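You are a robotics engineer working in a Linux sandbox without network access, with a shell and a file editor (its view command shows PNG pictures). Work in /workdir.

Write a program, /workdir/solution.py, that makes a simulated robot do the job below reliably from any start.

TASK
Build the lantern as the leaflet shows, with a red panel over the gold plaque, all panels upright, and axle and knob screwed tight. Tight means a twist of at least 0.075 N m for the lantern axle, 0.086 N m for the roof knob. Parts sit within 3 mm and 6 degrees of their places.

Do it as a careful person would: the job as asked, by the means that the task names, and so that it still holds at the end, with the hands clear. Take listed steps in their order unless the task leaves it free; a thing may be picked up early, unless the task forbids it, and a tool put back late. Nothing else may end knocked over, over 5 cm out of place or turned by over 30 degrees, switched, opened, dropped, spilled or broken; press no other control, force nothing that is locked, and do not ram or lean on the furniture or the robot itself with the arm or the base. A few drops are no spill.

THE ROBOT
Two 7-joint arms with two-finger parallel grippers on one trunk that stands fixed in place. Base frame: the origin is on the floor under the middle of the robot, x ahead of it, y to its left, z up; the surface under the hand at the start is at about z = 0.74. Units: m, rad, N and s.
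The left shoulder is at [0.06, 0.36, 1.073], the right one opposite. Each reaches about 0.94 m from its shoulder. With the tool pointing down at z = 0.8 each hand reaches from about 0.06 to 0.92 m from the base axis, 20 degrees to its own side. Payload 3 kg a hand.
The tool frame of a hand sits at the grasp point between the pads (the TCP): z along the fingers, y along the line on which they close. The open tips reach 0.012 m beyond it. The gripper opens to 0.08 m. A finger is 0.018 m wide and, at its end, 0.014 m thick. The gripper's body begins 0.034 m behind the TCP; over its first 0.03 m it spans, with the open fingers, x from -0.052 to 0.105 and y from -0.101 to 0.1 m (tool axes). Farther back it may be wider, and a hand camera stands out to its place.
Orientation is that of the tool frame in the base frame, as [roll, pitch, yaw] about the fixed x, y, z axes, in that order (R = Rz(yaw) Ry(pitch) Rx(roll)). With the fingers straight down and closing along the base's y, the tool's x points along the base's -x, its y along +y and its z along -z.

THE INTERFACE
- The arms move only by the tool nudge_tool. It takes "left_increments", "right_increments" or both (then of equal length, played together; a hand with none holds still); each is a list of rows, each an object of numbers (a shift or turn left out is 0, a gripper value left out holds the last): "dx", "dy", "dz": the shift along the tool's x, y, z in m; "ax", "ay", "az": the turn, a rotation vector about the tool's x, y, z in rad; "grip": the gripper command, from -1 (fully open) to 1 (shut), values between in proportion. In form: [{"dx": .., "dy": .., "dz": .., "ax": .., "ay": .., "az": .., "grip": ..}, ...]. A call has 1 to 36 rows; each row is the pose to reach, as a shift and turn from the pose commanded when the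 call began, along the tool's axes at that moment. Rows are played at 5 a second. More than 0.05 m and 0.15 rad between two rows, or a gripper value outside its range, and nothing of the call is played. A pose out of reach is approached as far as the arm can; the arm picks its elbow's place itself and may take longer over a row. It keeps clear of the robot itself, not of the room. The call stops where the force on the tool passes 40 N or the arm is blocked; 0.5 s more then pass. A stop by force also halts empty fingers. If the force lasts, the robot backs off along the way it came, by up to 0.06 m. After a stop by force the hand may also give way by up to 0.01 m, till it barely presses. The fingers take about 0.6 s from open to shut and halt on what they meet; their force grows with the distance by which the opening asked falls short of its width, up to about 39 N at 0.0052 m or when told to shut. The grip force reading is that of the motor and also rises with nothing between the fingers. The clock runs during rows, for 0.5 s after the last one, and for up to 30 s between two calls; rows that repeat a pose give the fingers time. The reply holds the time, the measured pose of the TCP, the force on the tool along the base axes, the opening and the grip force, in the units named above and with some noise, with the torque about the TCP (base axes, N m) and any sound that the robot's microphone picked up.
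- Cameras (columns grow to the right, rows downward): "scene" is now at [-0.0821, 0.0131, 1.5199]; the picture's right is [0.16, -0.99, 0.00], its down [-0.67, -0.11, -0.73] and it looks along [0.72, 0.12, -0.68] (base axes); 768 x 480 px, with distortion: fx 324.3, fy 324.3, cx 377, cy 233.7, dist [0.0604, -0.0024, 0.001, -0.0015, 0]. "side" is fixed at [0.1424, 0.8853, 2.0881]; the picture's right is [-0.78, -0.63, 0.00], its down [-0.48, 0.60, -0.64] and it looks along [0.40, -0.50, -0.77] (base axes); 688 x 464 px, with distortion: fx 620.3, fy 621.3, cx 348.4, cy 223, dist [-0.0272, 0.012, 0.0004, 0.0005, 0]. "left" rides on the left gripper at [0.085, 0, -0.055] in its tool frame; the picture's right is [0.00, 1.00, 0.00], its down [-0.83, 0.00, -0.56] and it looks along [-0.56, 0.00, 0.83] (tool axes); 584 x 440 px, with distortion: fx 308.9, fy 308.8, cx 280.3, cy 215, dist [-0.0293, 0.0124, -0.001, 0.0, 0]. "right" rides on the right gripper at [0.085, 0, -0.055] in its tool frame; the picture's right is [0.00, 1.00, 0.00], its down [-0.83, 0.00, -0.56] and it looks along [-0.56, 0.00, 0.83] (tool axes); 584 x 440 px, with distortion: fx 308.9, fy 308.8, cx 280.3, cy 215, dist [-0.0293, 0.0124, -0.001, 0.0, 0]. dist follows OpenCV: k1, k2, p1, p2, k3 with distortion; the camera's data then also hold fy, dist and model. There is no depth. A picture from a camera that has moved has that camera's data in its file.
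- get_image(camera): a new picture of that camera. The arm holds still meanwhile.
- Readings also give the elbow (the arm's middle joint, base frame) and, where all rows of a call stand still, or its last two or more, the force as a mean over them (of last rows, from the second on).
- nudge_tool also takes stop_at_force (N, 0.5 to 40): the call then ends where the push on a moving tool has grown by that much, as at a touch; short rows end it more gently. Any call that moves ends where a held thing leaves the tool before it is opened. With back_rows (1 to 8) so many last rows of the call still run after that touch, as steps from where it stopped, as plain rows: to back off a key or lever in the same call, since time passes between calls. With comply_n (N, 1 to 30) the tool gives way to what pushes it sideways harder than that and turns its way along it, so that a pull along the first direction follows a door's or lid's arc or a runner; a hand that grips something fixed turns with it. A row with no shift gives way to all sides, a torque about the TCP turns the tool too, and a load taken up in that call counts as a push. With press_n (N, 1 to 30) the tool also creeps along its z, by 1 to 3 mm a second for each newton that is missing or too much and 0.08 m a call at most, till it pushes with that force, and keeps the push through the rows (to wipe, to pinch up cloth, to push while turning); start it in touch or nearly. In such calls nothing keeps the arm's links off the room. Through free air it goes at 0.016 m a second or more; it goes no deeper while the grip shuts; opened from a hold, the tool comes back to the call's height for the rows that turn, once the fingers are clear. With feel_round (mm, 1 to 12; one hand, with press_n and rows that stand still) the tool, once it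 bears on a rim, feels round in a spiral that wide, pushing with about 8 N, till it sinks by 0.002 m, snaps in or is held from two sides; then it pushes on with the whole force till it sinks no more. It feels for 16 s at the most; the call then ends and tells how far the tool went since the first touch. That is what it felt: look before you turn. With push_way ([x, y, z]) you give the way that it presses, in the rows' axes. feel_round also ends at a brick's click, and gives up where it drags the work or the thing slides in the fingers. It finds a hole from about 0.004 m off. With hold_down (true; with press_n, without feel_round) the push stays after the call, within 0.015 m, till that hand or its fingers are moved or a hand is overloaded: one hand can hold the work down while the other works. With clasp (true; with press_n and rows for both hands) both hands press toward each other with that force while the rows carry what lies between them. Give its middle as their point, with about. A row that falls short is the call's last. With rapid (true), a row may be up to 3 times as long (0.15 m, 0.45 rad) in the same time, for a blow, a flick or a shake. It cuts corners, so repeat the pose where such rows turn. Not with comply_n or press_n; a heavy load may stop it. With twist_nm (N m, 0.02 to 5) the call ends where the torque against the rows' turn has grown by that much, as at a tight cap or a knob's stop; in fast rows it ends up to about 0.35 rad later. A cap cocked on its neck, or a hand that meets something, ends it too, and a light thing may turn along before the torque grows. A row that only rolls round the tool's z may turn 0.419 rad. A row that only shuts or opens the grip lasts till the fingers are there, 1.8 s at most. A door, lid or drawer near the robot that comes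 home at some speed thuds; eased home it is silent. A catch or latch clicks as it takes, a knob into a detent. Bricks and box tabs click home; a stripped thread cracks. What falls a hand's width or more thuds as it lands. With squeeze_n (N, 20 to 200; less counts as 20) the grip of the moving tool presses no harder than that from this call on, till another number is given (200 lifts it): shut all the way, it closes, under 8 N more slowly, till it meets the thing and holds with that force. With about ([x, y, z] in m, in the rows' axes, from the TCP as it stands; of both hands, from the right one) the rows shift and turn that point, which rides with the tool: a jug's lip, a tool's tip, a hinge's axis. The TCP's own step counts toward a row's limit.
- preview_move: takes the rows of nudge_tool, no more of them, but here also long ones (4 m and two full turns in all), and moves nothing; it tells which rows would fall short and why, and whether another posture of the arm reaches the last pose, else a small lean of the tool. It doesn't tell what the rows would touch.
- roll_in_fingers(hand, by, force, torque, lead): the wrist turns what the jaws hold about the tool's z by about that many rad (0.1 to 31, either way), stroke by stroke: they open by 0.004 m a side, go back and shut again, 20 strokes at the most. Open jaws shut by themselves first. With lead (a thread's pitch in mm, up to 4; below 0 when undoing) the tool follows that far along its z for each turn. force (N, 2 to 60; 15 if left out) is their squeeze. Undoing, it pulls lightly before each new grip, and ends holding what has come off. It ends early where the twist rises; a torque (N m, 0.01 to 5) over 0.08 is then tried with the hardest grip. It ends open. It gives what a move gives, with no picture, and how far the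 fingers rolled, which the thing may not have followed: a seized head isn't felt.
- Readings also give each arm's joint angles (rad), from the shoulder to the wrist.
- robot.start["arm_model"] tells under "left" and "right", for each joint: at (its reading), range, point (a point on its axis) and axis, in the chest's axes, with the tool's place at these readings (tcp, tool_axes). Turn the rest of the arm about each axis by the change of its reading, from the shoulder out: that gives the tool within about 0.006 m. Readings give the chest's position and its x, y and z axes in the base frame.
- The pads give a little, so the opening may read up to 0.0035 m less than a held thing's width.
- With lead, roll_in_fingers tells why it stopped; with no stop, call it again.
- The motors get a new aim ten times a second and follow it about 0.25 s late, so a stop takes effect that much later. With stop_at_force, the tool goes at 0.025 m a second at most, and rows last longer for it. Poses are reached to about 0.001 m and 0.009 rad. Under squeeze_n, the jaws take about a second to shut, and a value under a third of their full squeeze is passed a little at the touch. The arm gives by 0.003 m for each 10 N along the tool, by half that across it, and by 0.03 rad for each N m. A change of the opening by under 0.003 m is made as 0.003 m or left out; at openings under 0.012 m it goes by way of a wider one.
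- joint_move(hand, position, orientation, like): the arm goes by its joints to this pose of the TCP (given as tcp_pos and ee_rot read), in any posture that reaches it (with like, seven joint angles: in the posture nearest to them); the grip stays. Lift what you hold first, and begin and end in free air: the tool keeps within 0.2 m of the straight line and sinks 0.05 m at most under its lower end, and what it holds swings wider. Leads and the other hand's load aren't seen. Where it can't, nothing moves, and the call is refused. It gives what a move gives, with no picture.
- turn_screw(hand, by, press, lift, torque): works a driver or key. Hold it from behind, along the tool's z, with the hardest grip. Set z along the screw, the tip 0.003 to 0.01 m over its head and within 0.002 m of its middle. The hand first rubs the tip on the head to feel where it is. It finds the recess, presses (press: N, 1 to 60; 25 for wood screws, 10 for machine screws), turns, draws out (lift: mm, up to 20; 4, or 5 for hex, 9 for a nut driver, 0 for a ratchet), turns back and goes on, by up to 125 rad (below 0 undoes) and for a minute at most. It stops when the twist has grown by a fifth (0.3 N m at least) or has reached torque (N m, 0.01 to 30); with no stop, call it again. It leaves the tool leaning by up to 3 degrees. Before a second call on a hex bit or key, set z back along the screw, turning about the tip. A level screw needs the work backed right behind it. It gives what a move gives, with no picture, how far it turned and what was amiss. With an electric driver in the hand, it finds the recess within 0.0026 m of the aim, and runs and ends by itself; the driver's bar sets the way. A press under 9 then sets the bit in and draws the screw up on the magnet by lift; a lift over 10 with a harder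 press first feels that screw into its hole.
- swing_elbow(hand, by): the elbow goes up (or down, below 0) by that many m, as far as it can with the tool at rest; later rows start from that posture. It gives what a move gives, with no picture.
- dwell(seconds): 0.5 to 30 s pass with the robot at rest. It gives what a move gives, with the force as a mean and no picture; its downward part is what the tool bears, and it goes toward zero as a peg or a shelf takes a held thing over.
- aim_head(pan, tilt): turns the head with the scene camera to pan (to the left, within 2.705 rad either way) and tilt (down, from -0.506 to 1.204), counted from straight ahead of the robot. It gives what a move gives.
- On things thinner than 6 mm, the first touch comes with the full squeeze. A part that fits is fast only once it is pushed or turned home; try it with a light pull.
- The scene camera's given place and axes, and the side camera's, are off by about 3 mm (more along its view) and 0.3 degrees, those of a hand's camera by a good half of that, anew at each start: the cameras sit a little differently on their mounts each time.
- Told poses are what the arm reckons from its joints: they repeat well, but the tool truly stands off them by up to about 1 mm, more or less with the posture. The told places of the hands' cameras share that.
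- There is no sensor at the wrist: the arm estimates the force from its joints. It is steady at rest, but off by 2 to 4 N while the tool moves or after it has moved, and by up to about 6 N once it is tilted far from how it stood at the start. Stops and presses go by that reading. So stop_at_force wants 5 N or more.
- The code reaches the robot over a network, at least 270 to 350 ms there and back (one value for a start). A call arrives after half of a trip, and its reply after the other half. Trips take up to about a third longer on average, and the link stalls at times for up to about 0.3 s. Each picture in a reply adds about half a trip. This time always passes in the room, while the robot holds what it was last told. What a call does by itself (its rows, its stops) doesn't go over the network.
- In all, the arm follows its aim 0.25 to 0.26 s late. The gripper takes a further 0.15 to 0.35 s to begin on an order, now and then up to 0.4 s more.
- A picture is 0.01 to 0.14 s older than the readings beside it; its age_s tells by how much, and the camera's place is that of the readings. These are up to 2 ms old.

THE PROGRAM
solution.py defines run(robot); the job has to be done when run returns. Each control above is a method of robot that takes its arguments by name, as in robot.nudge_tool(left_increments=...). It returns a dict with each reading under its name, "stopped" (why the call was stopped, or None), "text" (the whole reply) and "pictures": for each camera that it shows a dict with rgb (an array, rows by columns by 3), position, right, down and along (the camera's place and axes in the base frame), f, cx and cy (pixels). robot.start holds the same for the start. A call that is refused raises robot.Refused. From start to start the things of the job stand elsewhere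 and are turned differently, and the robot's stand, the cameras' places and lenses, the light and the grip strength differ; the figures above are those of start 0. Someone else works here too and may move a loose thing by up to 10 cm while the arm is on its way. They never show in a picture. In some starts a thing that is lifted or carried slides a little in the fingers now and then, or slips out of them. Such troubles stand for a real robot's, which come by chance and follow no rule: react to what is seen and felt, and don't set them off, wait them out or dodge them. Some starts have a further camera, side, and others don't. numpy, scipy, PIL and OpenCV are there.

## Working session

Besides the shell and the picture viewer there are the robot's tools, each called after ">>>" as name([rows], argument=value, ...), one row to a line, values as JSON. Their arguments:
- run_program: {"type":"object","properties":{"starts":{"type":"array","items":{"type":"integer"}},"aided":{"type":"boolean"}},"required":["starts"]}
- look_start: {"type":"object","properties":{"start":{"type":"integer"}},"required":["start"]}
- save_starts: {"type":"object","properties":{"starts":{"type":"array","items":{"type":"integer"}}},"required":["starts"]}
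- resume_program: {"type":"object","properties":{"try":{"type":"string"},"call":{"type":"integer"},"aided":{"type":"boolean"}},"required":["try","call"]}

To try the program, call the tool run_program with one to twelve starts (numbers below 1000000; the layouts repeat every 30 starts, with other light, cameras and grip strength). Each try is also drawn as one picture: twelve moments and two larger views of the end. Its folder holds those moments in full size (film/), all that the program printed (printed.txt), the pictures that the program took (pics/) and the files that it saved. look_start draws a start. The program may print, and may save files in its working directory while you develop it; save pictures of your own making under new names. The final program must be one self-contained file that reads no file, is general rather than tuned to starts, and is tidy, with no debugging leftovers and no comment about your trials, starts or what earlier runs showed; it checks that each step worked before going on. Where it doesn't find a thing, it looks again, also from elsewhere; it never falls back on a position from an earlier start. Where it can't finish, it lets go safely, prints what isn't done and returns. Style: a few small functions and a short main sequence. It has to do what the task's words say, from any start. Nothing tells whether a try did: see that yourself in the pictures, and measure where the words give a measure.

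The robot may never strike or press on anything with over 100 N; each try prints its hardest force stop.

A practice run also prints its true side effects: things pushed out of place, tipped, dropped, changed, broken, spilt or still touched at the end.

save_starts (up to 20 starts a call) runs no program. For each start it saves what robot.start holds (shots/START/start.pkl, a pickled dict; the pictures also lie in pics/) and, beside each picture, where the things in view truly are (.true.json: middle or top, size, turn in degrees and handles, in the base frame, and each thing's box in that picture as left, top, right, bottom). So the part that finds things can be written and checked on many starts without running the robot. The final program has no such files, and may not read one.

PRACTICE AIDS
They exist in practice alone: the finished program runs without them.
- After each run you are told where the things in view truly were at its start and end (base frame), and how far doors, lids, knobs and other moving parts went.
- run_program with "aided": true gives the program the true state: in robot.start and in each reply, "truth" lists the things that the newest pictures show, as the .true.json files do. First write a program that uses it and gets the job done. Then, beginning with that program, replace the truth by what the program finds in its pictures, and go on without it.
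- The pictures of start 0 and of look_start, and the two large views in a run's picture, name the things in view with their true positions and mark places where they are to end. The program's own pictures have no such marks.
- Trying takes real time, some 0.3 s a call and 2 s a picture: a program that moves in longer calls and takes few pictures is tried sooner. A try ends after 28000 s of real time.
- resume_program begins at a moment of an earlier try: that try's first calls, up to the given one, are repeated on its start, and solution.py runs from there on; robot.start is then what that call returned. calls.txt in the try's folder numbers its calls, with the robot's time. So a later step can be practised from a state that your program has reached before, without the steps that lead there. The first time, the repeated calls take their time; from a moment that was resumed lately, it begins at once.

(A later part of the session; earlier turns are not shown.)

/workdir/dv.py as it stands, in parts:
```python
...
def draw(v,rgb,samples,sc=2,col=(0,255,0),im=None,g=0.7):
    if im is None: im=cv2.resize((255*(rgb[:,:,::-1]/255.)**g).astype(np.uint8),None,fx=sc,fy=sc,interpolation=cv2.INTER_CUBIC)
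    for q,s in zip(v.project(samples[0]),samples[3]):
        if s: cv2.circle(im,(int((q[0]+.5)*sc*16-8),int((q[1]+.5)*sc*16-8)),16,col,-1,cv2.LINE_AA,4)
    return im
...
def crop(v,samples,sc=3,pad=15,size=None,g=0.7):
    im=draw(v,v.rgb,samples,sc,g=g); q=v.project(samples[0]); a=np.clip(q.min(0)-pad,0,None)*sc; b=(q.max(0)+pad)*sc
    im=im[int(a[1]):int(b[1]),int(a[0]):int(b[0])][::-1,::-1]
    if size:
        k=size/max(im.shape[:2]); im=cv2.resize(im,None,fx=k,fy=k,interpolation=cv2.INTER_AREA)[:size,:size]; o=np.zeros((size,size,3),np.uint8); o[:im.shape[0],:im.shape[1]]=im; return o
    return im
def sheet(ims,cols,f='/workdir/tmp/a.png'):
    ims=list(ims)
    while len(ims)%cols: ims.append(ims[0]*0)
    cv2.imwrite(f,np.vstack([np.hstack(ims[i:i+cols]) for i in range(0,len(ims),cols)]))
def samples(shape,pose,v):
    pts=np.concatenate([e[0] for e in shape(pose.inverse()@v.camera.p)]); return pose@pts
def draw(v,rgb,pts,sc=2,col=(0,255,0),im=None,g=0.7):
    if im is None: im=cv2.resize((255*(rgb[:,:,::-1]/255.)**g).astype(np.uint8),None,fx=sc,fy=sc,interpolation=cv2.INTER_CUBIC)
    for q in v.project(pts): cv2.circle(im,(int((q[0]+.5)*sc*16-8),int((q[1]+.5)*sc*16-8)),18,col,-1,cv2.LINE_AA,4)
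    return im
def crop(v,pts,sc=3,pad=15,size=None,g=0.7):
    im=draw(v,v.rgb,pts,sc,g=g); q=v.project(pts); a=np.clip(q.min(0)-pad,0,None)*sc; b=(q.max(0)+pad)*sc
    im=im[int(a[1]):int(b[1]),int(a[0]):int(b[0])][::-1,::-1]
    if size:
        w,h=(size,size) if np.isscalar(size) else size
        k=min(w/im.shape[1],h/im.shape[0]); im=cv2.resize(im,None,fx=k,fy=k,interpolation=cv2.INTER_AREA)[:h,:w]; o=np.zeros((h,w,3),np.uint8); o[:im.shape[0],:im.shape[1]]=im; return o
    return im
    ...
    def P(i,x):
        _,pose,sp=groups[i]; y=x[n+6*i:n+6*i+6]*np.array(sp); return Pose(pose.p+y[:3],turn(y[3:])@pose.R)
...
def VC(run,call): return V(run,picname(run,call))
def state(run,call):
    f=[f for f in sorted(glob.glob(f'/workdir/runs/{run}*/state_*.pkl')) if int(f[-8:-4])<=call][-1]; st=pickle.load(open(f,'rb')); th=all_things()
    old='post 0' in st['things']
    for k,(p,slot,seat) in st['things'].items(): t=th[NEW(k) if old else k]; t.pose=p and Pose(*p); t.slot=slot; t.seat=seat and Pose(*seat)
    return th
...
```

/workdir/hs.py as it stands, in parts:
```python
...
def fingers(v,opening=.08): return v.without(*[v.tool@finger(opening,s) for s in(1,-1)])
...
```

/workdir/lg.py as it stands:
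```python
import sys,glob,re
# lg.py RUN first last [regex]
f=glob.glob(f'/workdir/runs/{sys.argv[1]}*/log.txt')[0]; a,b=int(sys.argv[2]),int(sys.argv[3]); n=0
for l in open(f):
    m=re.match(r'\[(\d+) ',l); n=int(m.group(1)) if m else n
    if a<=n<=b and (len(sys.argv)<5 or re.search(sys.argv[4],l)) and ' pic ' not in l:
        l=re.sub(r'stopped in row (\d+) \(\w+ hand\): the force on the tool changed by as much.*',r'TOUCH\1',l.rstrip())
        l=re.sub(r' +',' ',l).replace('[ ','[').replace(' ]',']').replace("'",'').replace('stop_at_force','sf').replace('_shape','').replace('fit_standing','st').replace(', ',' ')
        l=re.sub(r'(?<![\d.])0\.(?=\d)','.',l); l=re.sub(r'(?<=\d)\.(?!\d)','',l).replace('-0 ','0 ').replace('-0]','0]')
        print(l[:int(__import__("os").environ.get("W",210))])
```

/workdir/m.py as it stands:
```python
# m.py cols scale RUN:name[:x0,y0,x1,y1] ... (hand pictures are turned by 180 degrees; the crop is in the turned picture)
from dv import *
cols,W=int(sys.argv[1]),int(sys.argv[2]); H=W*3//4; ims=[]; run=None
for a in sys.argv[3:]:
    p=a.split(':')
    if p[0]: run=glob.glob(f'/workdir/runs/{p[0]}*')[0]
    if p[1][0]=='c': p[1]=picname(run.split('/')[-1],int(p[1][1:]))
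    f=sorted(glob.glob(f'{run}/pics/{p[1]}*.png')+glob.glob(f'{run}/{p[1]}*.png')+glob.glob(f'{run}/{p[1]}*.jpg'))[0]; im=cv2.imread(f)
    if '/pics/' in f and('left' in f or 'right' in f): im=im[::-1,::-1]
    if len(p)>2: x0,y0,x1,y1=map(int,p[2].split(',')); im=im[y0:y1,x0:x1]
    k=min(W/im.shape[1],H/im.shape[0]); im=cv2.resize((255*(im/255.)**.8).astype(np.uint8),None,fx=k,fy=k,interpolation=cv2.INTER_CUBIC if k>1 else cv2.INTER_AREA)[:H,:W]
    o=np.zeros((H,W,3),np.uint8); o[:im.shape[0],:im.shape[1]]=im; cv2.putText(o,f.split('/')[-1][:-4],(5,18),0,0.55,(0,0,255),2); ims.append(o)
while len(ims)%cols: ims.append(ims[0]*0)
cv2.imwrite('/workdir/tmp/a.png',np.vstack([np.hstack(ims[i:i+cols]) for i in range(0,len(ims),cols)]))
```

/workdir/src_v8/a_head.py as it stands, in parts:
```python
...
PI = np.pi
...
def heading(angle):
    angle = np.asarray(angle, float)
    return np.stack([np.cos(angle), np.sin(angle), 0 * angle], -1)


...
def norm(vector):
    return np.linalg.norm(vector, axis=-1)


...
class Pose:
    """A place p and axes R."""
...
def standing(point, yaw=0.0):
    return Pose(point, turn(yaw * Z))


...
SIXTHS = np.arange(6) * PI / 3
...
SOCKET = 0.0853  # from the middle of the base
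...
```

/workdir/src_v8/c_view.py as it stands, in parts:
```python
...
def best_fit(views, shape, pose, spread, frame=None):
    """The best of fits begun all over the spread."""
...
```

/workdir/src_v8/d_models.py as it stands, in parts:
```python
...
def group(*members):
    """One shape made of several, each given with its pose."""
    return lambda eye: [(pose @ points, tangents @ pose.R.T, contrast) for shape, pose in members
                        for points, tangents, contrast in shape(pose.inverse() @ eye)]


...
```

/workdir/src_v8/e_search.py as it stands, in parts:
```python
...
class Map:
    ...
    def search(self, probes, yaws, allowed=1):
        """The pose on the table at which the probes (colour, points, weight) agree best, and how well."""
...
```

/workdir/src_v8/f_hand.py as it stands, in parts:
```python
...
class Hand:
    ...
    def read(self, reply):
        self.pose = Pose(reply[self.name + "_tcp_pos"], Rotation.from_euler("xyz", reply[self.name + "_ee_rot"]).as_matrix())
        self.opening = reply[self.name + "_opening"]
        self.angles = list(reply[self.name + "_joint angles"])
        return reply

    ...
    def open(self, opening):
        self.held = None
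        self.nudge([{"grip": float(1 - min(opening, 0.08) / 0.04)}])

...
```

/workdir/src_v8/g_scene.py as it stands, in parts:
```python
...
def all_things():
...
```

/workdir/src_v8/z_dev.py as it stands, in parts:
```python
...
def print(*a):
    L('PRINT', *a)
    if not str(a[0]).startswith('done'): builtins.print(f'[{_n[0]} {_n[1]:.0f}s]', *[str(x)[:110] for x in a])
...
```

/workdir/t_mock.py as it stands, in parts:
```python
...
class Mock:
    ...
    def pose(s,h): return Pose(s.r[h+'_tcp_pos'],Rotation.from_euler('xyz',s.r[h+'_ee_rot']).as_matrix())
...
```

View /workdir/tmp/a.png

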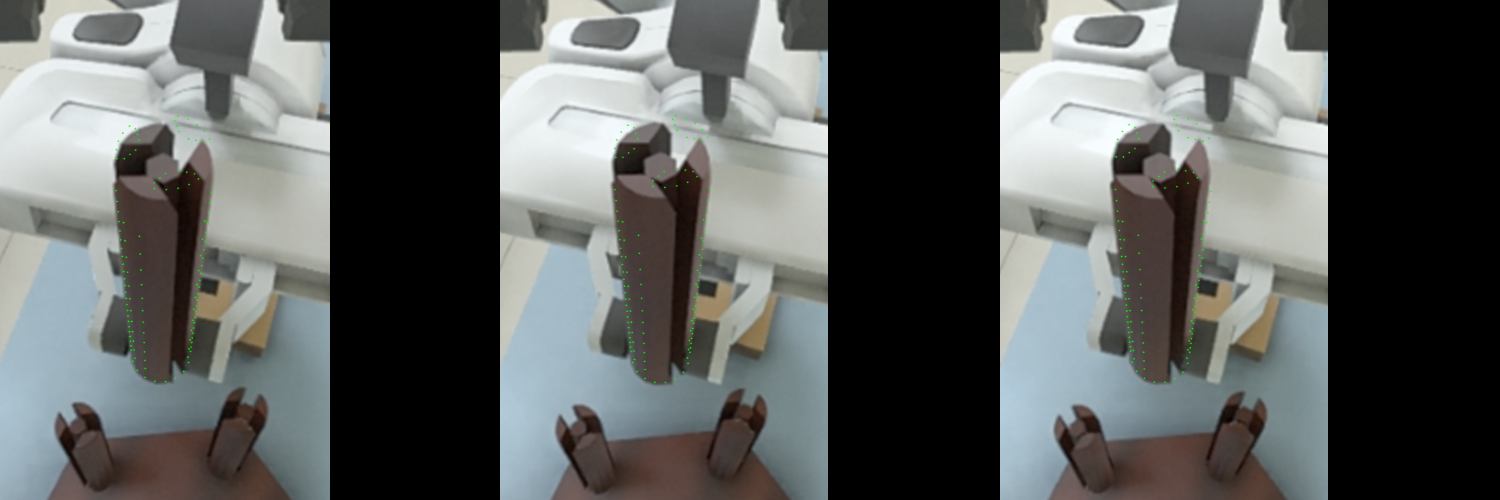

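```bash
cd /workdir && W=200 ./l 029_start132 279 279 | head -3; python lg.py 029_start132 279 279 | cut -c1-160 | head -12; cat > t14.py <<'E'
from hs import *
run='029_start132'
ims=[]
th=all_things(); part=th['post 4']
v=VC(run,279); P=Pose((.6014,.0769,.9526))
res=[]
for r in np.arange(12)*PI/18:
    for dz in (0,-.004):
        q=standing(P.p+dz*Z,r); p,s=best_fit([fingers(v,.042)],post_shape,q,(.003,.003,.003,.04,.04,.15),q@Pose(part.middle)); res.append((s,r,p))
        print(round(r,2),dz,round(s,2),p.p,round(p.yaw,2),p.R[:,2])
res.sort(key=lambda x:-x[0])
for s,r,p in res[:1]+res[3:5]:
    ims.append(crop(v,samples(post_shape,p,v),sc=6,pad=20,size=600))
sheet(ims,3)
E
python t14.py
```

```text
[279 834s] > fit_any_way post 4
[279 834s] fit fit_any_way post [.6014 .0769 .9526] d [0 0 0] [0 1 -11] share .29
[279 834s] fit fit_any_way post [.6015 .0769 .9525] d [0 0 0] [0 1 -7] share .29
[279 834s] > fit_any_way post 4
[279 834s] fit <genexpr> post [.6014 .0769 .9526] d [.9 .5 0] [2 3 12] share .29
[279 834s] fit <genexpr> post [.6017 .077 .9526] d [1.2 .6 0] [3 -7 0] share .10
[279 834s] fit <genexpr> post [.6017 .077 .9526] d [1.2 .6 0] [3 -7 0] share .10
[279 834s] fit <genexpr> post [.6018 .077 .9525] d [1.3 .6 0] [3 -8 -1] share .11
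[279 834s] fit <genexpr> post [.6018 .077 .9526] d [1.3 .6 0] [5 -12 -27] share .13
[279 834s] fit <genexpr> post [.6032 .0766 .9525] d [2.7 .2 -.1] [-3 13 131] share .25
[279 834s] fit fit_any_way post [.6014 .0769 .9526] d [0 0 0] [0 1 -11] share .29
[279 834s] fit fit_any_way post [.6015 .0769 .9525] d [0 0 0] [0 1 -7] share .29
[279 834s] fit_any_way [.6018 .0768 1.022] [0 0 1] .29
[279 834s] > take post 4 right
0.0 0 0.46 [0.5992 0.0761 0.9528] 0.18 [-0.004   0.013   0.9999]
0.0 -0.004 0.41 [0.599  0.0768 0.9501] 0.09 [-0.0031  0.0227  0.9997]
0.17 0 0.46 [0.5993 0.076  0.9536] 0.21 [-0.0047  0.0095  0.9999]
0.17 -0.004 0.42 [0.5991 0.0767 0.9504] 0.12 [-0.0037  0.021   0.9998]
0.35 0 0.48 [0.5994 0.0747 0.9544] 0.24 [-0.0046  0.0136  0.9999]
0.35 -0.004 0.4 [0.5983 0.0774 0.9491] 0.25 [0.0229 0.0013 0.9997]
0.52 0 0.42 [0.5993 0.0745 0.9528] 0.39 [-0.0022  0.0212  0.9998]
0.52 -0.004 0.72 [0.6014 0.0771 0.9506] 1.31 [ 0.0011 -0.0112  0.9999]
0.7 0 0.73 [0.6013 0.077  0.951 ] 1.31 [ 0.0019 -0.0125  0.9999]
0.7 -0.004 0.72 [0.6013 0.0771 0.9506] 1.32 [ 0.0015 -0.0111  0.9999]
0.87 0 0.73 [0.6013 0.077  0.9509] 1.32 [ 0.002  -0.0123  0.9999]
0.87 -0.004 0.73 [0.6013 0.0771 0.9506] 1.32 [ 0.0018 -0.0111  0.9999]
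1.05 0 0.73 [0.6013 0.077  0.9509] 1.32 [ 0.002  -0.0122  0.9999]
1.05 -0.004 0.73 [0.6013 0.0771 0.9506] 1.32 [ 0.0017 -0.011   0.9999]
1.22 0 0.73 [0.6013 0.077  0.9509] 1.32 [ 0.002  -0.0122  0.9999]
1.22 -0.004 0.73 [0.6013 0.0771 0.9506] 1.32 [ 0.0017 -0.011   0.9999]
1.4 0 0.72 [0.6013 0.077  0.951 ] 1.32 [ 0.0024 -0.0126  0.9999]
1.4 -0.004 0.72 [0.6012 0.0772 0.9501] 1.32 [ 0.0014 -0.0093  1.    ]
1.57 0 0.73 [0.6013 0.0771 0.9508] 1.32 [ 0.0021 -0.012   0.9999]
1.57 -0.004 0.72 [0.6011 0.0773 0.9501] 1.33 [ 0.002  -0.0091  1.    ]
1.75 0 0.73 [0.6013 0.0771 0.9508] 1.32 [ 0.0021 -0.0118  0.9999]
1.75 -0.004 0.72 [0.6012 0.0771 0.9505] 1.32 [ 0.0018 -0.0107  0.9999]
1.92 0 0.72 [0.6013 0.0771 0.9508] 1.32 [ 0.0021 -0.0118  0.9999]
1.92 -0.004 0.45 [0.5991 0.0763 0.9499] 1.62 [-0.0026  0.0086  1.    ]
```

View /workdir/tmp/a.png

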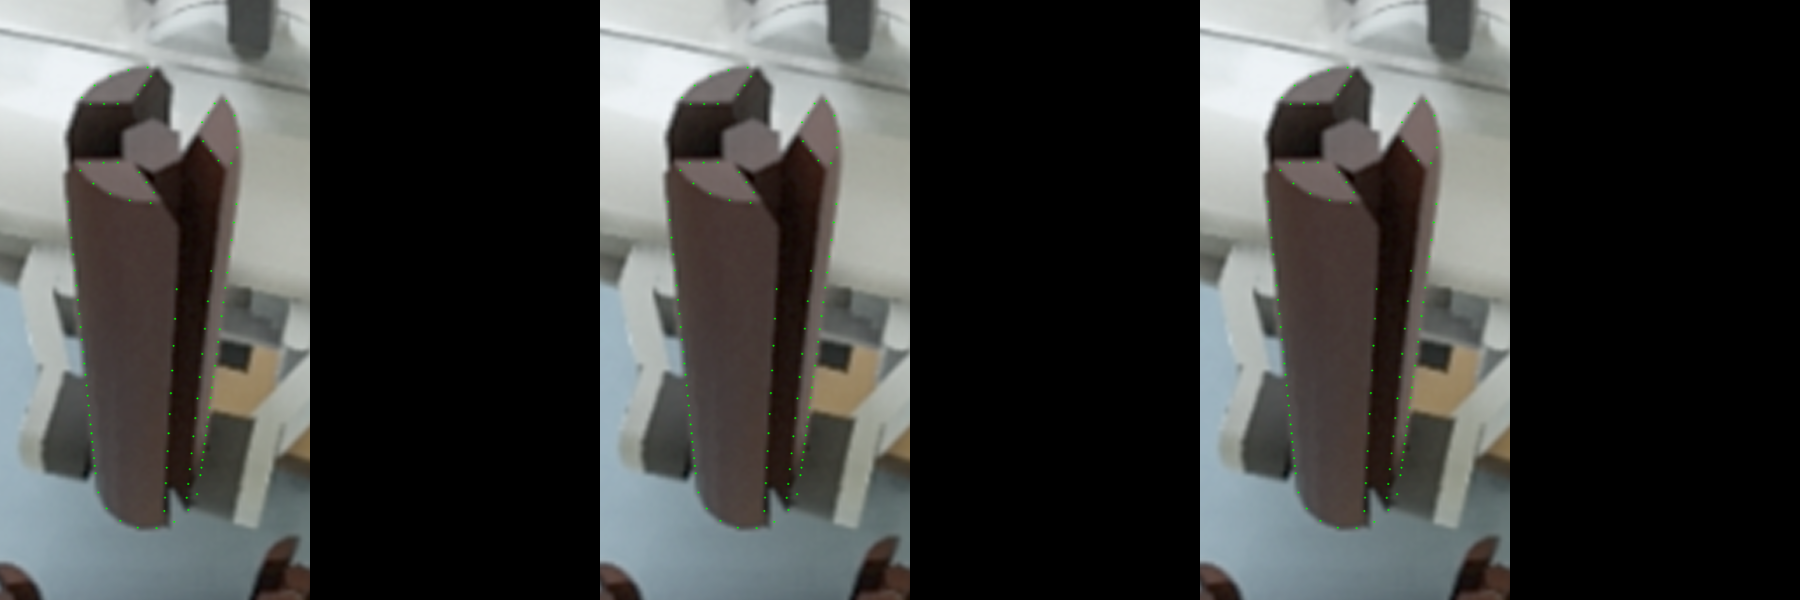

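```bash
cd /workdir && cat lg.py; cat > t15.py <<'E'
import glob,re,collections,numpy as np
# every insertion: the calls between see_held and the release
for f in sorted(glob.glob('runs/02[3-9]*/log.txt')):
    L=open(f).read().split('\n'); run=f.split('/')[1]
    out=[]; cur=None
    for i,l in enumerate(L):
        m=re.search(r'fit see_held (\w+)',l)
        if m: cur=m.group(1).replace('_shape',''); 
        if 'feel_round' in l:
            c=re.match(r'\[(\d+)',l).group(1); t=re.search(r"\} \[([^\]]*)\]",l).group(1)
            out.append(f'{cur}@{c} z{t.split(",")[2].strip()} '+l[l.index('] q')+0:].split(']',2)[2][:150] if '] q' in l else f'{cur}@{c} z{t.split(",")[2].strip()} '+l.split(' q ')[1].split(']',1)[1][:170])
    print(run,len(out)); 
    for o in out: print('   ',o)
E
python t15.py | cut -c1-200
```

```text
import sys,glob,re
# lg.py RUN first last [regex]
f=glob.glob(f'/workdir/runs/{sys.argv[1]}*/log.txt')[0]; a,b=int(sys.argv[2]),int(sys.argv[3]); n=0
for l in open(f):
    m=re.match(r'\[(\d+) ',l); n=int(m.group(1)) if m else n
    if a<=n<=b and (len(sys.argv)<5 or re.search(sys.argv[4],l)) and ' pic ' not in l:
        l=re.sub(r'stopped in row (\d+) \(\w+ hand\): the force on the tool changed by as much.*',r'TOUCH\1',l.rstrip())
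        l=re.sub(r' +',' ',l).replace('[ ','[').replace(' ]',']').replace("'",'').replace('stop_at_force','sf').replace('_shape','').replace('fit_standing','st').replace(', ',' ')
        l=re.sub(r'(?<![\d.])0\.(?=\d)','.',l); l=re.sub(r'(?<=\d)\.(?!\d)','',l).replace('-0 ','0 ').replace('-0]','0]')
        print(l[:int(__import__("os").environ.get("W",210))])
023_start36 0
023_start42 0
023_start48 0
023_start49 0Traceback (most recent call last):
  File "/workdir/t15.py", line 11, in <module>
    out.append(f'{cur}@{c} z{t.split(",")[2].strip()} '+l[l.index('] q')+0:].split(']',2)[2][:150] if '] q' in l else f'{cur}@{c} z{t.split(",")[2].strip()} '+l.split(' q ')[1].split(']',1)[1][:170])
                                                                                                                                                               ~~~~~~~~~~~~~~^^^
IndexError: list index out of range
```

```bash
cd /workdir && cat > t15.py <<'E'
import glob,re,collections,numpy as np
for f in sorted(glob.glob('runs/02[3-9]*/log.txt')):
    L=open(f).read().split('\n'); run=f.split('/')[1]
    out=[]; cur=None; n=collections.Counter()
    for i,l in enumerate(L):
        m=re.search(r'fit see_held (\w+)',l)
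        if m: cur=m.group(1).replace('_shape','')
        m=re.search(r'PRINT done: (\w+ ?\w*)',l)
        if m: n[m.group(1).split()[0]]+=1
        if 'feel_round' in l:
            c=re.match(r'\[(\d+)',l).group(1); t=re.search(r"\} \[([^\]]*)\]",l).group(1)
            tail=re.sub(r'^.* q \[[^\]]*\]','',l)
            out.append(f'{cur}@{c} z{t.replace(","," ").split()[2]} '+tail[:150])
    print(run,len(out),'posts',n['post'],'panels',n['red']+n['yellow'])
    for o in out: print('   ',o)
E
python t15.py | cut -c1-200
```

```text
023_start36 0 posts 0 panels 0
023_start42 0 posts 0 panels 0
023_start48 0 posts 0 panels 0
023_start49 0 posts 0 panels 0
024_start37 3 posts 6 panels 6
    axle@64 z0.9324 [64 157s] nudge l 1 {'press_n': 10, 'feel_round': 4} [0.6307, 0.0051, 0.9324] F [-3.1, -2.8, 9.0] o 0.0072 34.1  the left tool went since the first to
    post@177 z0.8766 [177 478s] nudge l 1 {'press_n': 10, 'feel_round': 4} [0.6216, -0.0821, 0.8766] F [-1.7, 0.9, 8.8] o 0.0235 34.0  the left tool went since the first t
    roof@294 z0.9456 [294 701s] nudge l 1 {'press_n': 10, 'feel_round': 4} [0.6327, 0.0048, 0.9456] F [0.5, -1.3, 1.1] o 0.0299 33.7 stopped in row 1 (left hand): it sank 
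024_start43 0 posts 0 panels 0
024_start51 0 posts 6 panels 0
024_start55 0 posts 6 panels 3
025_start60 0 posts 0 panels 0
025_start61 0 posts 0 panels 0
025_start62 0 posts 0 panels 0
025_start63 0 posts 0 panels 0
025_start65 0 posts 0 panels 0
025_start66 0 posts 0 panels 0
025_start68 0 posts 0 panels 0
025_start69 0 posts 0 panels 0
026_start60 0 posts 0 panels 0
027_start70 0 posts 2 panels 1
027_start71 0 posts 0 panels 0
027_start72 0 posts 1 panels 0
027_start73 0 posts 0 panels 0
028_start102 2 posts 0 panels 0
    axle@174 z0.9428   the left tool went since the first touch: [-0.0004, -0.0008, -0.001]
    axle@176 z0.9277   the left tool went since the first touch: [0.001, 0.0002, -0.001]
028_start76 0 posts 6 panels 5
028_start79 1 posts 6 panels 5
    post@363 z0.8743   the left tool went since the first touch: [0.0002, 0.0005, -0.0027]
028_start90 0 posts 6 panels 6
029_start106 4 posts 6 panels 6
    post@115 z0.8768  stopped in row 1 (left hand): it sank and bears again, or is held from two sides; the commanded pose is now the measured the left tool went since the
    post@130 z0.8776  stopped in row 1 (left hand): it sank and bears again, or is held from two sides; the commanded pose is now the measured the left tool went since the
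    post@144 z0.8773  stopped in row 1 (left hand): it sank and bears again, or is held from two sides; the commanded pose is now the measured the left tool went since the
    post@185 z0.8777   the left tool went since the first touch: [0.0008, -0.0004, 0.0001]
029_start109 6 posts 6 panels 6
    axle@50 z0.9336   the left tool went since the first touch: [0.0008, 0.0, -0.0001]
    axle@52 z0.9335   the left tool went since the first touch: [0.0014, 0.0004, 0.0]
    axle@54 z0.9336   the left tool went since the first touch: [-0.0009, -0.0002, 0.0]
    axle@56 z0.9336   the left tool went since the first touch: [0.0002, -0.0003, 0.0]
    axle@58 z0.9337   the left tool went since the first touch: [-0.0009, -0.0003, 0.0]
    post@214 z0.877  stopped in row 1 (left hand): it sank and bears again, or is held from two sides; the commanded pose is now the measured the left tool went since the
029_start120 2 posts 6 panels 3
    panel@243 z0.9411   right hand out of reach, approached as far as the arm can: row 1 (row 1: the arm is stretched; short by 0.0 m  the right tool went since the first t
    panel@263 z0.9335   the right tool went since the first touch: [-0.0022, -0.0055, -0.0622]
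029_start132 5 posts 5 panels 0
    post@182 z0.8885   the left tool went since the first touch: [0.0, 0.0001, -0.0024]
    post@184 z0.8859   the left tool went since the first touch: [0.0002, -0.0002, -0.0025]
    post@186 z0.8834   the left tool went since the first touch: [0.0, 0.0004, -0.0024]
    post@188 z0.881   the left tool went since the first touch: [-0.0005, -0.0005, -0.0022]
    post@190 z0.8787   the left tool went since the first touch: [-0.0003, 0.0002, -0.0023]
```

```bash
cd /workdir && W=200 ./l 029_start109 44 76 | cut -c1-200 | grep -v search | head -70
```

```text
[44 111s] fit see_held axle [.6723 .0049 .7917] d [-.7 .7 2.3] [4 6 0] share .68
[44 111s] fit see_held axle [.6734 .0041 .7893] d [.4 -.1 -.1] [0 0 0] share .70
[44 111s] fit see_lantern base [.6729 .0026 .7395] d [.1 -1.2 -.5] [0 0 -4] share .93
[45 113s] nudge l 1 [.6732 .0023 .9491] F [-.3 .2 -1.2] o .0077 29.0 q [.4 .6 .2 1.5 -.1 1 0]
[46 114s] nudge l 1 [.6722 .003 .9482] F [.3 -.1 -1.9] o .0077 29.3 q [.4 .6 .2 1.5 -.2 1 0]
[47 115s] nudge l 1 [.6731 .0024 .9483] F [.3 -.8 -1.8] o .0077 29.2 q [.4 .6 .2 1.5 -.1 1 0]
[48 117s] nudge l 6 {sf: 8} [.674 .0021 .9446] F [1.2 -2.1 -.8] o .0077 28.9 q [.4 .6 .2 1.5 -.1 1 0] TOUCH4
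[49 118s] nudge l 5 {sf: 8} [.6733 .0018 .9437] F [.5 -1.6 -1.0] o .0077 29.2 q [.4 .6 .2 1.5 -.1 1 0] TOUCH3
[50 136s] nudge l 1 {press_n: 10 feel_round: 4} [.6745 .0025 .9336] F [-2.2 -2.3 5.4] o .0077 29.4 q [.4 .6 .2 1.5 -.1 1 0] the left tool went since the first touch: [.0008 .0 -.0001]
[51 138s] nudge l 2 {sf: 8} [.6743 .0029 .9336] F [-.6 -2.7 .8] o .0077 28.8 q [.4 .6 .2 1.5 -.1 1 0] TOUCH2
[52 156s] nudge l 1 {press_n: 10 feel_round: 4} [.6757 .0034 .9335] F [-5.3 -.6 8.0] o .0077 29.6 q [.4 .6 .2 1.5 -.1 1 0] the left tool went since the first touch: [.0014 .0004 .0]
[53 157s] nudge l 2 {sf: 8} [.6757 .0034 .9335] F [-6.3 -.3 13.3] o .0077 28.7 q [.4 .6 .2 1.5 -.1 1 0]
[54 174s] nudge l 1 {press_n: 10 feel_round: 4} [.6748 .0034 .9336] F [.1 -1.8 5.3] o .0077 28.9 q [.4 .6 .2 1.5 -.1 1 0] the left tool went since the first touch: [-.0009 -.0002 .0]
[55 175s] nudge l 2 {sf: 8} [.6751 .0033 .9336] F [-1.7 -.2 12.2] o .0077 28.2 q [.4 .6 .2 1.5 -.1 1 0]
[56 192s] nudge l 1 {press_n: 10 feel_round: 4} [.6753 .003 .9336] F [-3.6 -.1 9.3] o .0077 28.9 q [.4 .6 .2 1.5 -.1 1 0] the left tool went since the first touch: [.0002 -.0003 .0]
[57 194s] nudge l 2 {sf: 8} [.6753 .003 .9336] F [-5.2 1.0 15.5] o .0077 28.8 q [.4 .6 .2 1.5 -.1 1 0]
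[58 211s] nudge l 1 {press_n: 10 feel_round: 4} [.6743 .0026 .9337] F [-1.3 -.1 7.8] o .0077 28.9 q [.4 .6 .2 1.5 -.1 1 0] the left tool went since the first touch: [-.0009 -.0003 .0]
[58 211s] PRINT trouble: the axle doesnt go in
[58 211s] > recover
[59 213s] dwell r 0 {seconds: 2} [.4205 -.4997 1.1199] F [-.6 -.5 .6] o .08 .0 q [-.1 -.5 -.2 2.5 -.1 1.2 -.3]
[60 214s] nudge r 1 [.4205 -.4997 1.1199] F [-.7 -.6 .6] o .08 .1 q [-.1 -.5 -.2 2.5 -.1 1.2 -.3]
[61 216s] nudge r 2 [.4203 -.4996 1.1705] F [-1.9 -.1 .4] o .08 .1 q [-.1 -.6 -.2 2.3 -.1 1.3 -.3]
[62 218s] nudge r 5 [.4204 -.5 1.1191] F [-.5 1.5 .7] o .08 .1 q [-.1 -.5 -.2 2.5 -.1 1.2 -.3]
[62 218s] > survey
[63 224s] nudge l 29 [.6654 .2793 1.1155] F [-2.0 .7 -1.8] o .0077 28.7 q [.1 .4 0 1.3 0 1.8 .1]
[64 228s] nudge r 11 [.6601 -.2006 1.1192] F [-1.2 .8 1.4] o .08 .0 q [.2 .5 .1 1.3 0 1.8 .3]
[67 228s] fit st base [.6756 .0037 .7397] d [-.4 1.7 -.3] [0 0 -43] share .73
[67 228s] fit st base [.6755 .0037 .7397] d [2.6 1 -.3] [0 0 44] share .74
[67 228s] fit st roof [.9452 .2924 .7403] d [13.2 2.4 .3] [0 0 148] share .26
[67 228s] fit st roof [.9447 .2942 .7401] d [-.4 .9 .1] [0 0 24] share .32
[67 228s] fit st block [.7166 .3577 .74] d [.6 3.7 0] [0 0 -27] share .63
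[67 228s] fit st block [.7166 .3578 .74] d [.1 0 0] [0 0 0] share .62
[67 228s] fit st comb [.7894 -.249 .7398] d [1.4 -3 -.2] [0 0 -5] share .64
[67 228s] fit st comb [.7894 -.249 .7398] d [-.2 .1 -.2] [0 0 0] share .64
[67 228s] fit st drum [.6287 .6387 .74] d [.7 .7 0] [0 0 0] share .10
[67 228s] fit st drum [.6282 .6637 .7399] d [-.1 -.8 -.1] [0 0 0] share .49
[67 228s] fit st lamp [.6245 .1913 .7403] d [.5 1.3 .3] [0 0 0] share .90
[67 228s] fit st lamp [.6245 .1912 .7404] d [.1 -.2 .4] [0 0 0] share .90
[67 228s] knob [.6004 .3304 .7522] [-.48 .88 0] share .64
[68 236s] nudge r 11 [.421 -.5011 1.1191] F [-.6 -.6 .8] o .08 .0 q [-.1 -.5 -.2 2.5 -.1 1.2 -.3]
[69 242s] nudge l 27 [.6766 .0038 .9566] F [.6 .0 -1.2] o .0077 28.9 q [.4 .6 .2 1.5 -.1 1 0]
[70 242s] fit see_held axle [.6757 .0038 .7894] d [-1.3 .6 -.9] [2 5 0] share .69
[70 242s] fit see_held axle [.6751 .0042 .7906] d [-1.8 .9 .4] [4 8 0] share .74
[70 242s] fit see_lantern base [.6753 .0021 .7396] d [-.2 -1.5 -.4] [0 0 -5] share .94
[71 244s] nudge l 1 [.6758 .0029 .9491] F [-.2 -.4 -1.7] o .0077 29.3 q [.4 .6 .2 1.5 -.1 1 0]
[72 245s] nudge l 1 [.6759 .0017 .9488] F [-.1 .6 -1.2] o .0077 29.3 q [.4 .6 .2 1.5 -.1 1 0]
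[73 246s] nudge l 1 [.6758 .0017 .9492] F [.0 .4 -2.0] o .0077 28.9 q [.4 .6 .2 1.5 -.1 1 0]
[74 249s] nudge l 6 {sf: 8} [.6759 .0017 .9337] F [-.6 .9 1.1] o .0077 28.9 q [.4 .6 .2 1.5 -.1 1 0] TOUCH6
[75 250s] nudge l 1 [.6759 .0017 .9337] F [-.5 .5 1.2] o .0237 .0 q [.4 .6 .2 1.5 -.1 1 0]
[76 251s] nudge l 2 [.676 .0019 1.0032] F [-.7 -.3 -1.5] o .0237 .0 q [.4 .6 .2 1.4 -.1 1.1 0]
```

```bash
cd /workdir && W=170 ./l 029_start106 110 117 ; echo; W=170 ./l 029_start106 181 187;  echo; W=170 ./l 029_start132 172 184
```

```text
[110 399s] nudge l 35 [.6123 -.0838 .9812] F [-.8 1.0 .2] o .0235 44.6 q [.4 .6 .3 1.5 -.2 1.1 -.5]
[111 401s] nudge l 4 [.6107 -.0823 .9004] F [-.6 -.1 -.1] o .0235 44.1 q [.4 .7 .3 1.5 -.3 .9 -.5]
[112 401s] fit see_held post [.6116 -.0824 .7745] d [-.3 1.1 .3] [2 1 0] share .75
[112 401s] fit see_held post [.6113 -.0817 .775] d [-.5 1.8 .8] [0 2 1] share .76
[112 401s] fit see_lantern base [.6321 -.0016 .74] d [-.1 -1 0] [0 0 1] share .38
[113 403s] nudge l 1 [.6114 -.0852 .8927] F [-.5 1.8 -.8] o .0235 43.9 q [.4 .7 .3 1.5 -.3 .9 -.5]
[114 404s] nudge l 5 {sf: 8} [.6118 -.0853 .8907] F [-.7 .1 .2] o .0235 44.1 q [.4 .7 .3 1.5 -.3 .9 -.5] TOUCH3
[115 412s] nudge l 1 {press_n: 10 feel_round: 4} [.6095 -.0823 .8768] F [-.5 -1.6 .7] o .0235 44.1 q [.4 .7 .3 1.5 -.3 .9 -.5] stopped in row 1 (left hand): it sank and b
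[116 414s] nudge l 1 [.6095 -.0822 .8767] F [-.8 -1.7 .6] o .0395 .1 q [.4 .7 .3 1.5 -.3 .9 -.5]
[117 415s] nudge l 2 [.6089 -.0819 .9459] F [-1.2 -.7 -.4] o .0395 .0 q [.4 .6 .3 1.5 -.2 1 -.5]

[181 557s] nudge l 1 [.5511 -.023 .8924] F [-1.2 -.8 -1.2] o .0235 43.3 q [.5 .5 .2 1.9 -.1 .8 .5]
[182 558s] nudge l 1 [.5514 -.0245 .8925] F [.0 -1.5 .4] o .0235 43.8 q [.5 .5 .2 1.9 -.1 .8 .5]
[183 559s] nudge l 5 {sf: 8} [.5513 -.0243 .889] F [-.6 .0 .8] o .0235 44.1 q [.5 .5 .2 1.9 -.1 .8 .5] TOUCH4
[184 561s] nudge l 4 {sf: 8} [.5515 -.0245 .8887] F [-1.4 -.9 -.2] o .0235 43.6 q [.5 .5 .2 1.9 -.1 .8 .5] TOUCH3
[185 579s] nudge l 1 {press_n: 10 feel_round: 4} [.5516 -.0248 .8777] F [-3.2 -.1 7.3] o .0235 44.6 q [.5 .5 .2 1.9 -.1 .7 .5] the left tool went since the first touch: [
[186 581s] nudge l 1 [.5517 -.0246 .8777] F [-1.0 -1.3 -.4] o .0395 .1 q [.5 .5 .2 1.9 -.1 .7 .5]
[187 582s] nudge l 2 [.5509 -.0244 .9433] F [-.7 -.6 .8] o .0395 .0 q [.4 .4 .2 1.9 -.1 .9 .5]

[172 504s] nudge l 2 {sf: 10} [.6421 .2649 .8752] F [-1.1 -1.7 .3] o .0426 .0 q [.1 .4 0 2.1 0 .7 -.4]
[173 504s] fit st post [.641 .2652 .7482] d [-.4 .2 .2] [-1 1 -6] share .82
[173 504s] fit st post [.6408 .2652 .7483] d [-.7 .3 .3] [-1 1 -7] share .83
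[174 507s] nudge l 1 {squeeze_n: 200} [.6421 .2648 .8751] F [-1.0 -1.5 .1] o .0237 25.1 q [.1 .4 0 2.1 0 .7 -.4]
[175 512s] nudge l 21 [.6411 .087 .9018] F [-.5 -1.6 1.1] o .0237 24.6 q [.2 .5 .2 1.8 -.1 .8 -.7]
[176 512s] fit see_held post [.6405 .0882 .7746] d [-.6 .3 0] [0 2 -4] share .57
[176 512s] fit see_held post [.6404 .0885 .7747] d [-.7 .6 .1] [0 3 -3] share .56
[176 512s] fit see_lantern base [.6265 .0034 .7401] d [-.5 -.6 .1] [0 0 4] share .73
[177 514s] nudge l 1 [.6418 .0858 .8927] F [.6 -.9 .8] o .0237 24.9 q [.2 .5 .2 1.9 -.1 .8 -.7]
[178 515s] nudge l 1 [.6424 .0873 .8931] F [.0 -.7 -.1] o .0237 25.2 q [.2 .5 .2 1.8 -.1 .8 -.7]
[179 516s] nudge l 1 [.6421 .0858 .893] F [.9 -.2 -.1] o .0237 25.3 q [.2 .5 .2 1.9 -.1 .8 -.7]
[180 518s] nudge l 5 {sf: 8} [.6424 .0856 .8908] F [-.3 -.3 .3] o .0237 24.8 q [.2 .5 .2 1.8 -.1 .8 -.7] TOUCH3
[181 519s] nudge l 5 {sf: 8} [.6425 .0855 .8907] F [-.1 -.7 1.0] o .0237 25.6 q [.2 .5 .2 1.8 -.1 .8 -.7] TOUCH3
[182 537s] nudge l 1 {press_n: 10 feel_round: 4} [.643 .0854 .8885] F [-2.4 -.9 8.9] o .0237 25.2 q [.2 .5 .2 1.9 -.2 .8 -.7] the left tool went since the first touch: [.
[183 538s] nudge l 4 {sf: 8} [.6431 .0856 .8883] F [-1.9 -.8 1.5] o .0237 25.1 q [.2 .5 .2 1.8 -.1 .8 -.7] TOUCH3
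[184 556s] nudge l 1 {press_n: 10 feel_round: 4} [.6427 .0854 .8859] F [.6 -.7 7.9] o .0237 24.8 q [.2 .5 .2 1.9 -.2 .8 -.7] the left tool went since the first touch: [.0
```

```bash
cd /workdir && head -5 runs/029_start106/calls.txt | cut -c1-300; ls runs/029_start106 | head -20 | tr '\n' ' '; W=150 ./l 029_start106 100 200 'see_held|see_lantern|feel_r|sf: 8|plan|height' | grep -v 'height.*share .[0-4]' | cut -c1-150; python m.py 3 640 029_start106:c112 :c128 029_start132:c176
```

```text
1 2.5 s nudge_tool
2 5.0 s nudge_tool
3 5.3 s get_image
4 5.7 s get_image
5 6.3 s get_image
calls.txt film film.png log.txt pics printed.txt solution.py state_0000.pkl state_0005.pkl state_0037.pkl state_0072.pkl state_0077.pkl state_0091.pkl state_0104.pkl state_0118.pkl state_0133.pkl state_0147.pkl state_0159.pkl state_0171.pkl state_0188.pkl [104 381s] fit height_over_seat drum [.6311 -.0005 .8039] d [-1.2 .1 -.1] [0 -1 0] share .54
[104 381s] fit height_over_seat drum [.6304 -.0002 .8067] d [-1.8 .4 -5.3] [0 -1 0] share .55
[104 381s] plan post 1 left [0 0 .127] .0235 twists .60 -.62 stretch .416 .620 cost .4 .6 lean .00 [.6114 -.0833 .75] .0s
[112 401s] fit see_held post [.6116 -.0824 .7745] d [-.3 1.1 .3] [2 1 0] share .75
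[112 401s] fit see_held post [.6113 -.0817 .775] d [-.5 1.8 .8] [0 2 1] share .76
[112 401s] fit see_lantern base [.6321 -.0016 .74] d [-.1 -1 0] [0 0 1] share .38
[115 412s] nudge l 1 {press_n: 10 feel_round: 4} [.6095 -.0823 .8768] F [-.5 -1.6 .7] o .0235 44.1 q [.4 .7 .3 1.5 -.3 .9 -.5] stopped in row 1 (left 
[118 415s] fit height_over_seat post [.6101 -.0837 .7496] d [-1.3 .7 -.4] [-2 1 0] share .72
[118 415s] fit height_over_seat post [.61 -.0828 .751] d [-1.4 1.5 -7] [-4 0 3] share .70
[118 415s] fit height_over_seat post [.6102 -.0841 .7728] d [-1.1 .2 -2.2] [-1 0 1] share .50
[118 415s] fit height_over_seat post [.6104 -.0844 .7835] d [-.9 0 -.5] [0 0 0] share .52
[118 415s] plan post 2 left [0 0 .127] .0235 twists .45 .34 stretch .416 .673 cost .4 .4 lean .00 [.6934 -.0609 .75] .0s
[126 439s] fit see_held post [.6921 -.0611 .7748] d [-.9 0 .3] [-2 3 1] share .83
[126 439s] fit see_held post [.6916 -.0609 .7751] d [-1.4 .1 .6] [-2 3 2] share .83
[126 439s] fit see_lantern base [.6325 -.0008 .74] d [.3 .8 0] [0 0 5] share .31
[130 447s] nudge l 1 {press_n: 10 feel_round: 4} [.6956 -.0596 .8776] F [-.9 -.7 .3] o .0235 43.9 q [.5 .9 .2 1.2 -.2 1.1 .4] stopped in row 1 (left h
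[133 450s] fit height_over_seat post [.6936 -.0596 .7501] d [-.4 .2 .1] [-2 -1 2] share .75
[133 450s] fit height_over_seat post [.6928 -.0593 .7516] d [-1.2 .5 -6.4] [-3 -2 6] share .74
[133 450s] fit height_over_seat post [.693 -.0594 .7638] d [-1 .5 -2.2] [-2 -1 5] share .56
[133 450s] fit height_over_seat post [.6938 -.0596 .7748] d [-.1 .2 -.2] [-1 0 2] share .50
[133 450s] plan post 3 left [0 0 .127] .0235 twists -.74 .23 stretch .427 .648 cost .3 .4 lean .00 [.7144 .023 .75] .0s
[141 471s] fit see_held post [.7136 .023 .7737] d [-.9 0 .2] [0 1 -1] share .82
[141 471s] fit see_held post [.7137 .023 .7738] d [-.9 0 .3] [-1 0 -1] share .82
[141 471s] fit see_lantern base [.6328 -.0005 .74] d [.4 .3 0] [0 0 -3] share .49
[144 481s] nudge l 1 {press_n: 10 feel_round: 4} [.7143 .0247 .8773] F [.0 -.5 -.1] o .0235 44.2 q [.4 .8 .1 1.4 -.1 1 .3] stopped in row 1 (left hand
[147 484s] fit height_over_seat post [.7135 .0242 .7504] d [-1.3 1.2 .4] [-2 -2 0] share .78
[147 484s] fit height_over_seat post [.7131 .0242 .7512] d [-1.7 1.2 -6.8] [-3 -3 0] share .78
[147 484s] fit height_over_seat post [.7147 .0241 .7656] d [-.1 1 -.4] [-2 0 1] share .55
[147 484s] fit height_over_seat post [.7147 .0241 .7745] d [-.1 1.1 -.5] [-2 0 1] share .52
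[147 484s] plan post 4 left [0 0 .127] .0235 twists -.46 -.85 stretch .482 .567 cost .5 .3 lean .00 [.6535 .0823 .75] .0s
[154 500s] fit see_held post [.6527 .0823 .7734] d [-.3 .1 -.1] [0 1 4] share .52
[154 500s] fit see_held post [.6522 .0836 .7739] d [-.9 1.4 .4] [3 2 3] share .51
[154 500s] fit see_lantern base [.6305 -.0007 .7402] d [-2.3 -.2 .2] [0 0 8] share .55
[159 508s] plan post 5 left [0 0 .127] .0235 twists -.59 .30 stretch .482 .504 cost .4 .2 lean .00 [.5686 .0581 .75] .0s
[166 525s] fit see_held post [.5678 .0574 .7741] d [-.5 -.1 .2] [1 1 0] share .62
[166 525s] fit see_held post [.5674 .0575 .7743] d [-.9 .1 .4] [1 1 2] share .61
[166 525s] fit see_lantern base [.6314 0 .7401] d [.9 .6 .1] [0 0 3] share .53
[171 532s] fit height_over_seat post [.5695 .0586 .7508] d [.1 .1 .8] [-1 0 2] share .53
[171 532s] fit height_over_seat post [.5689 .0587 .7518] d [-.5 .2 -6.2] [-2 -1 6] share .53
[171 532s] plan post 6 left [0 0 .127] .0235 twists .33 .43 stretch .491 .535 cost .1 .5 lean .00 [.5496 -.0245 .75] .0s
[179 554s] fit see_held post [.5494 -.0243 .7731] d [0 0 0] [-1 -1 2] share .64
[179 554s] fit see_held post [.5482 -.0241 .7734] d [-1.2 .1 .3] [-2 4 6] share .61
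[179 554s] fit see_lantern base [.6323 .0003 .7401] d [.9 .4 .1] [0 0 -10] share .37
[185 579s] nudge l 1 {press_n: 10 feel_round: 4} [.5516 -.0248 .8777] F [-3.2 -.1 7.3] o .0235 44.6 q [.5 .5 .2 1.9 -.1 .7 .5] the left tool went sinc
[188 582s] plan red panel 1 right [0 0 .113] .005 twists .71 -.17 stretch .593 .574 cost .8 2.3 lean .00 [.6527 -.0707 .8095] .0s
[196 606s] fit see_held panel [.6518 -.0703 .9089] d [.3 .5 .3] [3 -2 17] share .67
[196 606s] fit see_held panel [.6518 -.0703 .9091] d [.3 .5 .5] [3 -3 17] share .67
[196 606s] fit see_lantern <lambda> [.6277 -.0008 .74] d [-4.5 -1.2 0] [0 0 -11] share .63
[198 608s] fit see_held panel [.6477 -.073 .9094] d [-.1 -.1 .1] [0 1 1] share .61
[198 608s] fit see_held panel [.6478 -.073 .9091] d [-.1 -.1 -.2] [-1 3 -16] share .61
[198 608s] fit see_lantern <lambda> [.6278 -.0007 .74] d [.1 .1 0] [0 0 0] share .59Traceback (most recent call last):
  File "/workdir/m.py", line 7, in <module>
    if p[1][0]=='c': p[1]=picname(run.split('/')[-1],int(p[1][1:]))
                          ~~~~~~~^^^^^^^^^^^^^^^^^^^^^^^^^^^^^^^^^^
  File "/workdir/dv.py", line 81, in picname
    return fs[len(fs)-len(calls)+calls.index(call)]
                                 ~~~~~~~~~~~^^^^^^
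ValueError: 128 is not in list
```

View /workdir/tmp/a.png

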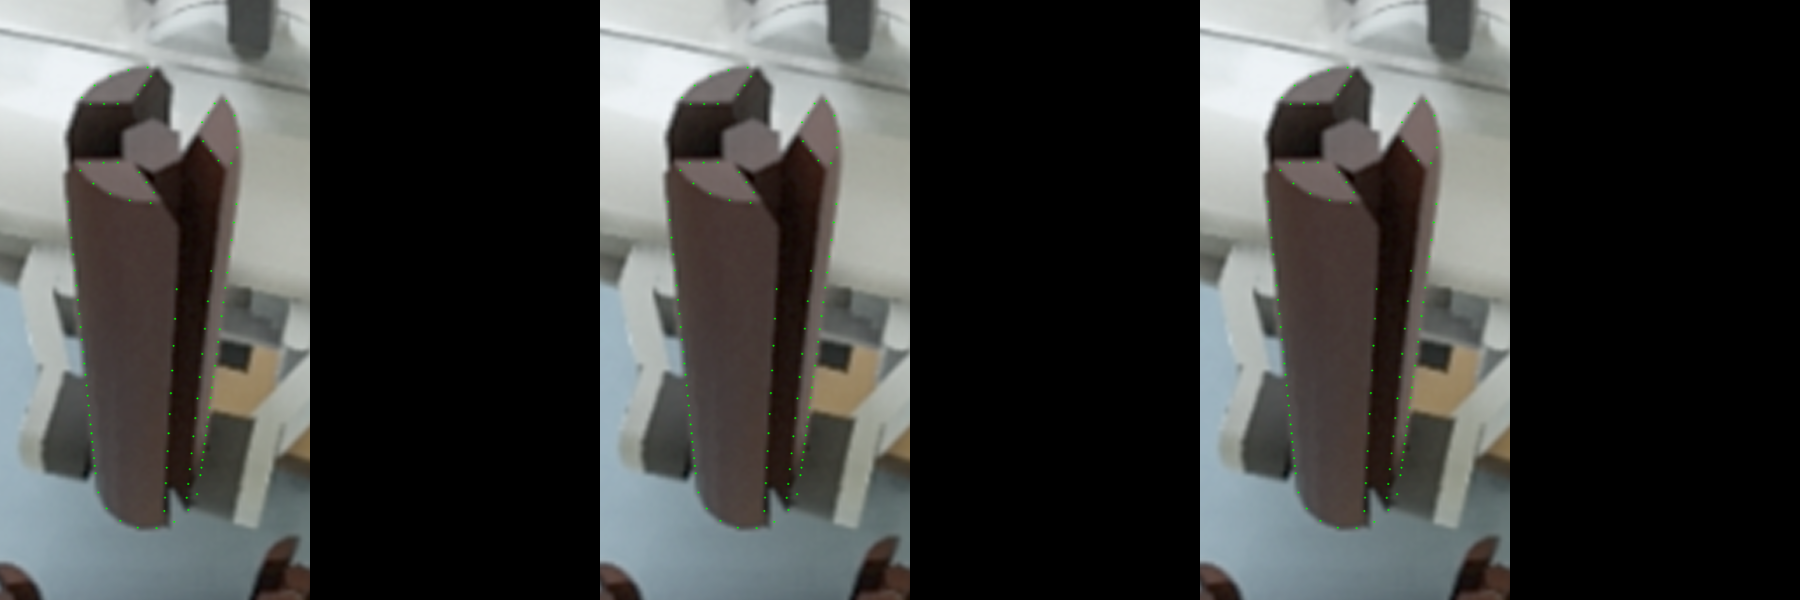

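```bash
cd /workdir && cat > t14.py <<'E'
from hs import *
ims=[]
for run,c,P,B in(('029_start106',112,(.6116,-.0824,.7745),(.6321,-.0016,.74)),('029_start106',126,(.6921,-.0611,.7748),(.6325,-.0008,.74)),('029_start132',176,(.6405,.0882,.7746),(.6265,.0034,.7401))):
    v=VC(run,c); st=state(run,c); by=st['base'].pose.yaw
    B=standing(B,by); k=np.argmin([norm((B@(SOCKET*heading(a))-P)[:2]) for a in SIXTHS])
    pts=np.vstack([samples(base_shape,B,v),samples(post_shape,standing(P,by+SIXTHS[k]),v)])
    im=draw(v,v.rgb,pts,3)[::-1,::-1]; print(im.shape); ims.append(cv2.resize(im[250:1320,350:1450],(640,620),interpolation=cv2.INTER_AREA))
sheet(ims,3)
E
python t14.py
```

```text
(1320, 1752, 3)
(1320, 1752, 3)
(1320, 1752, 3)
```

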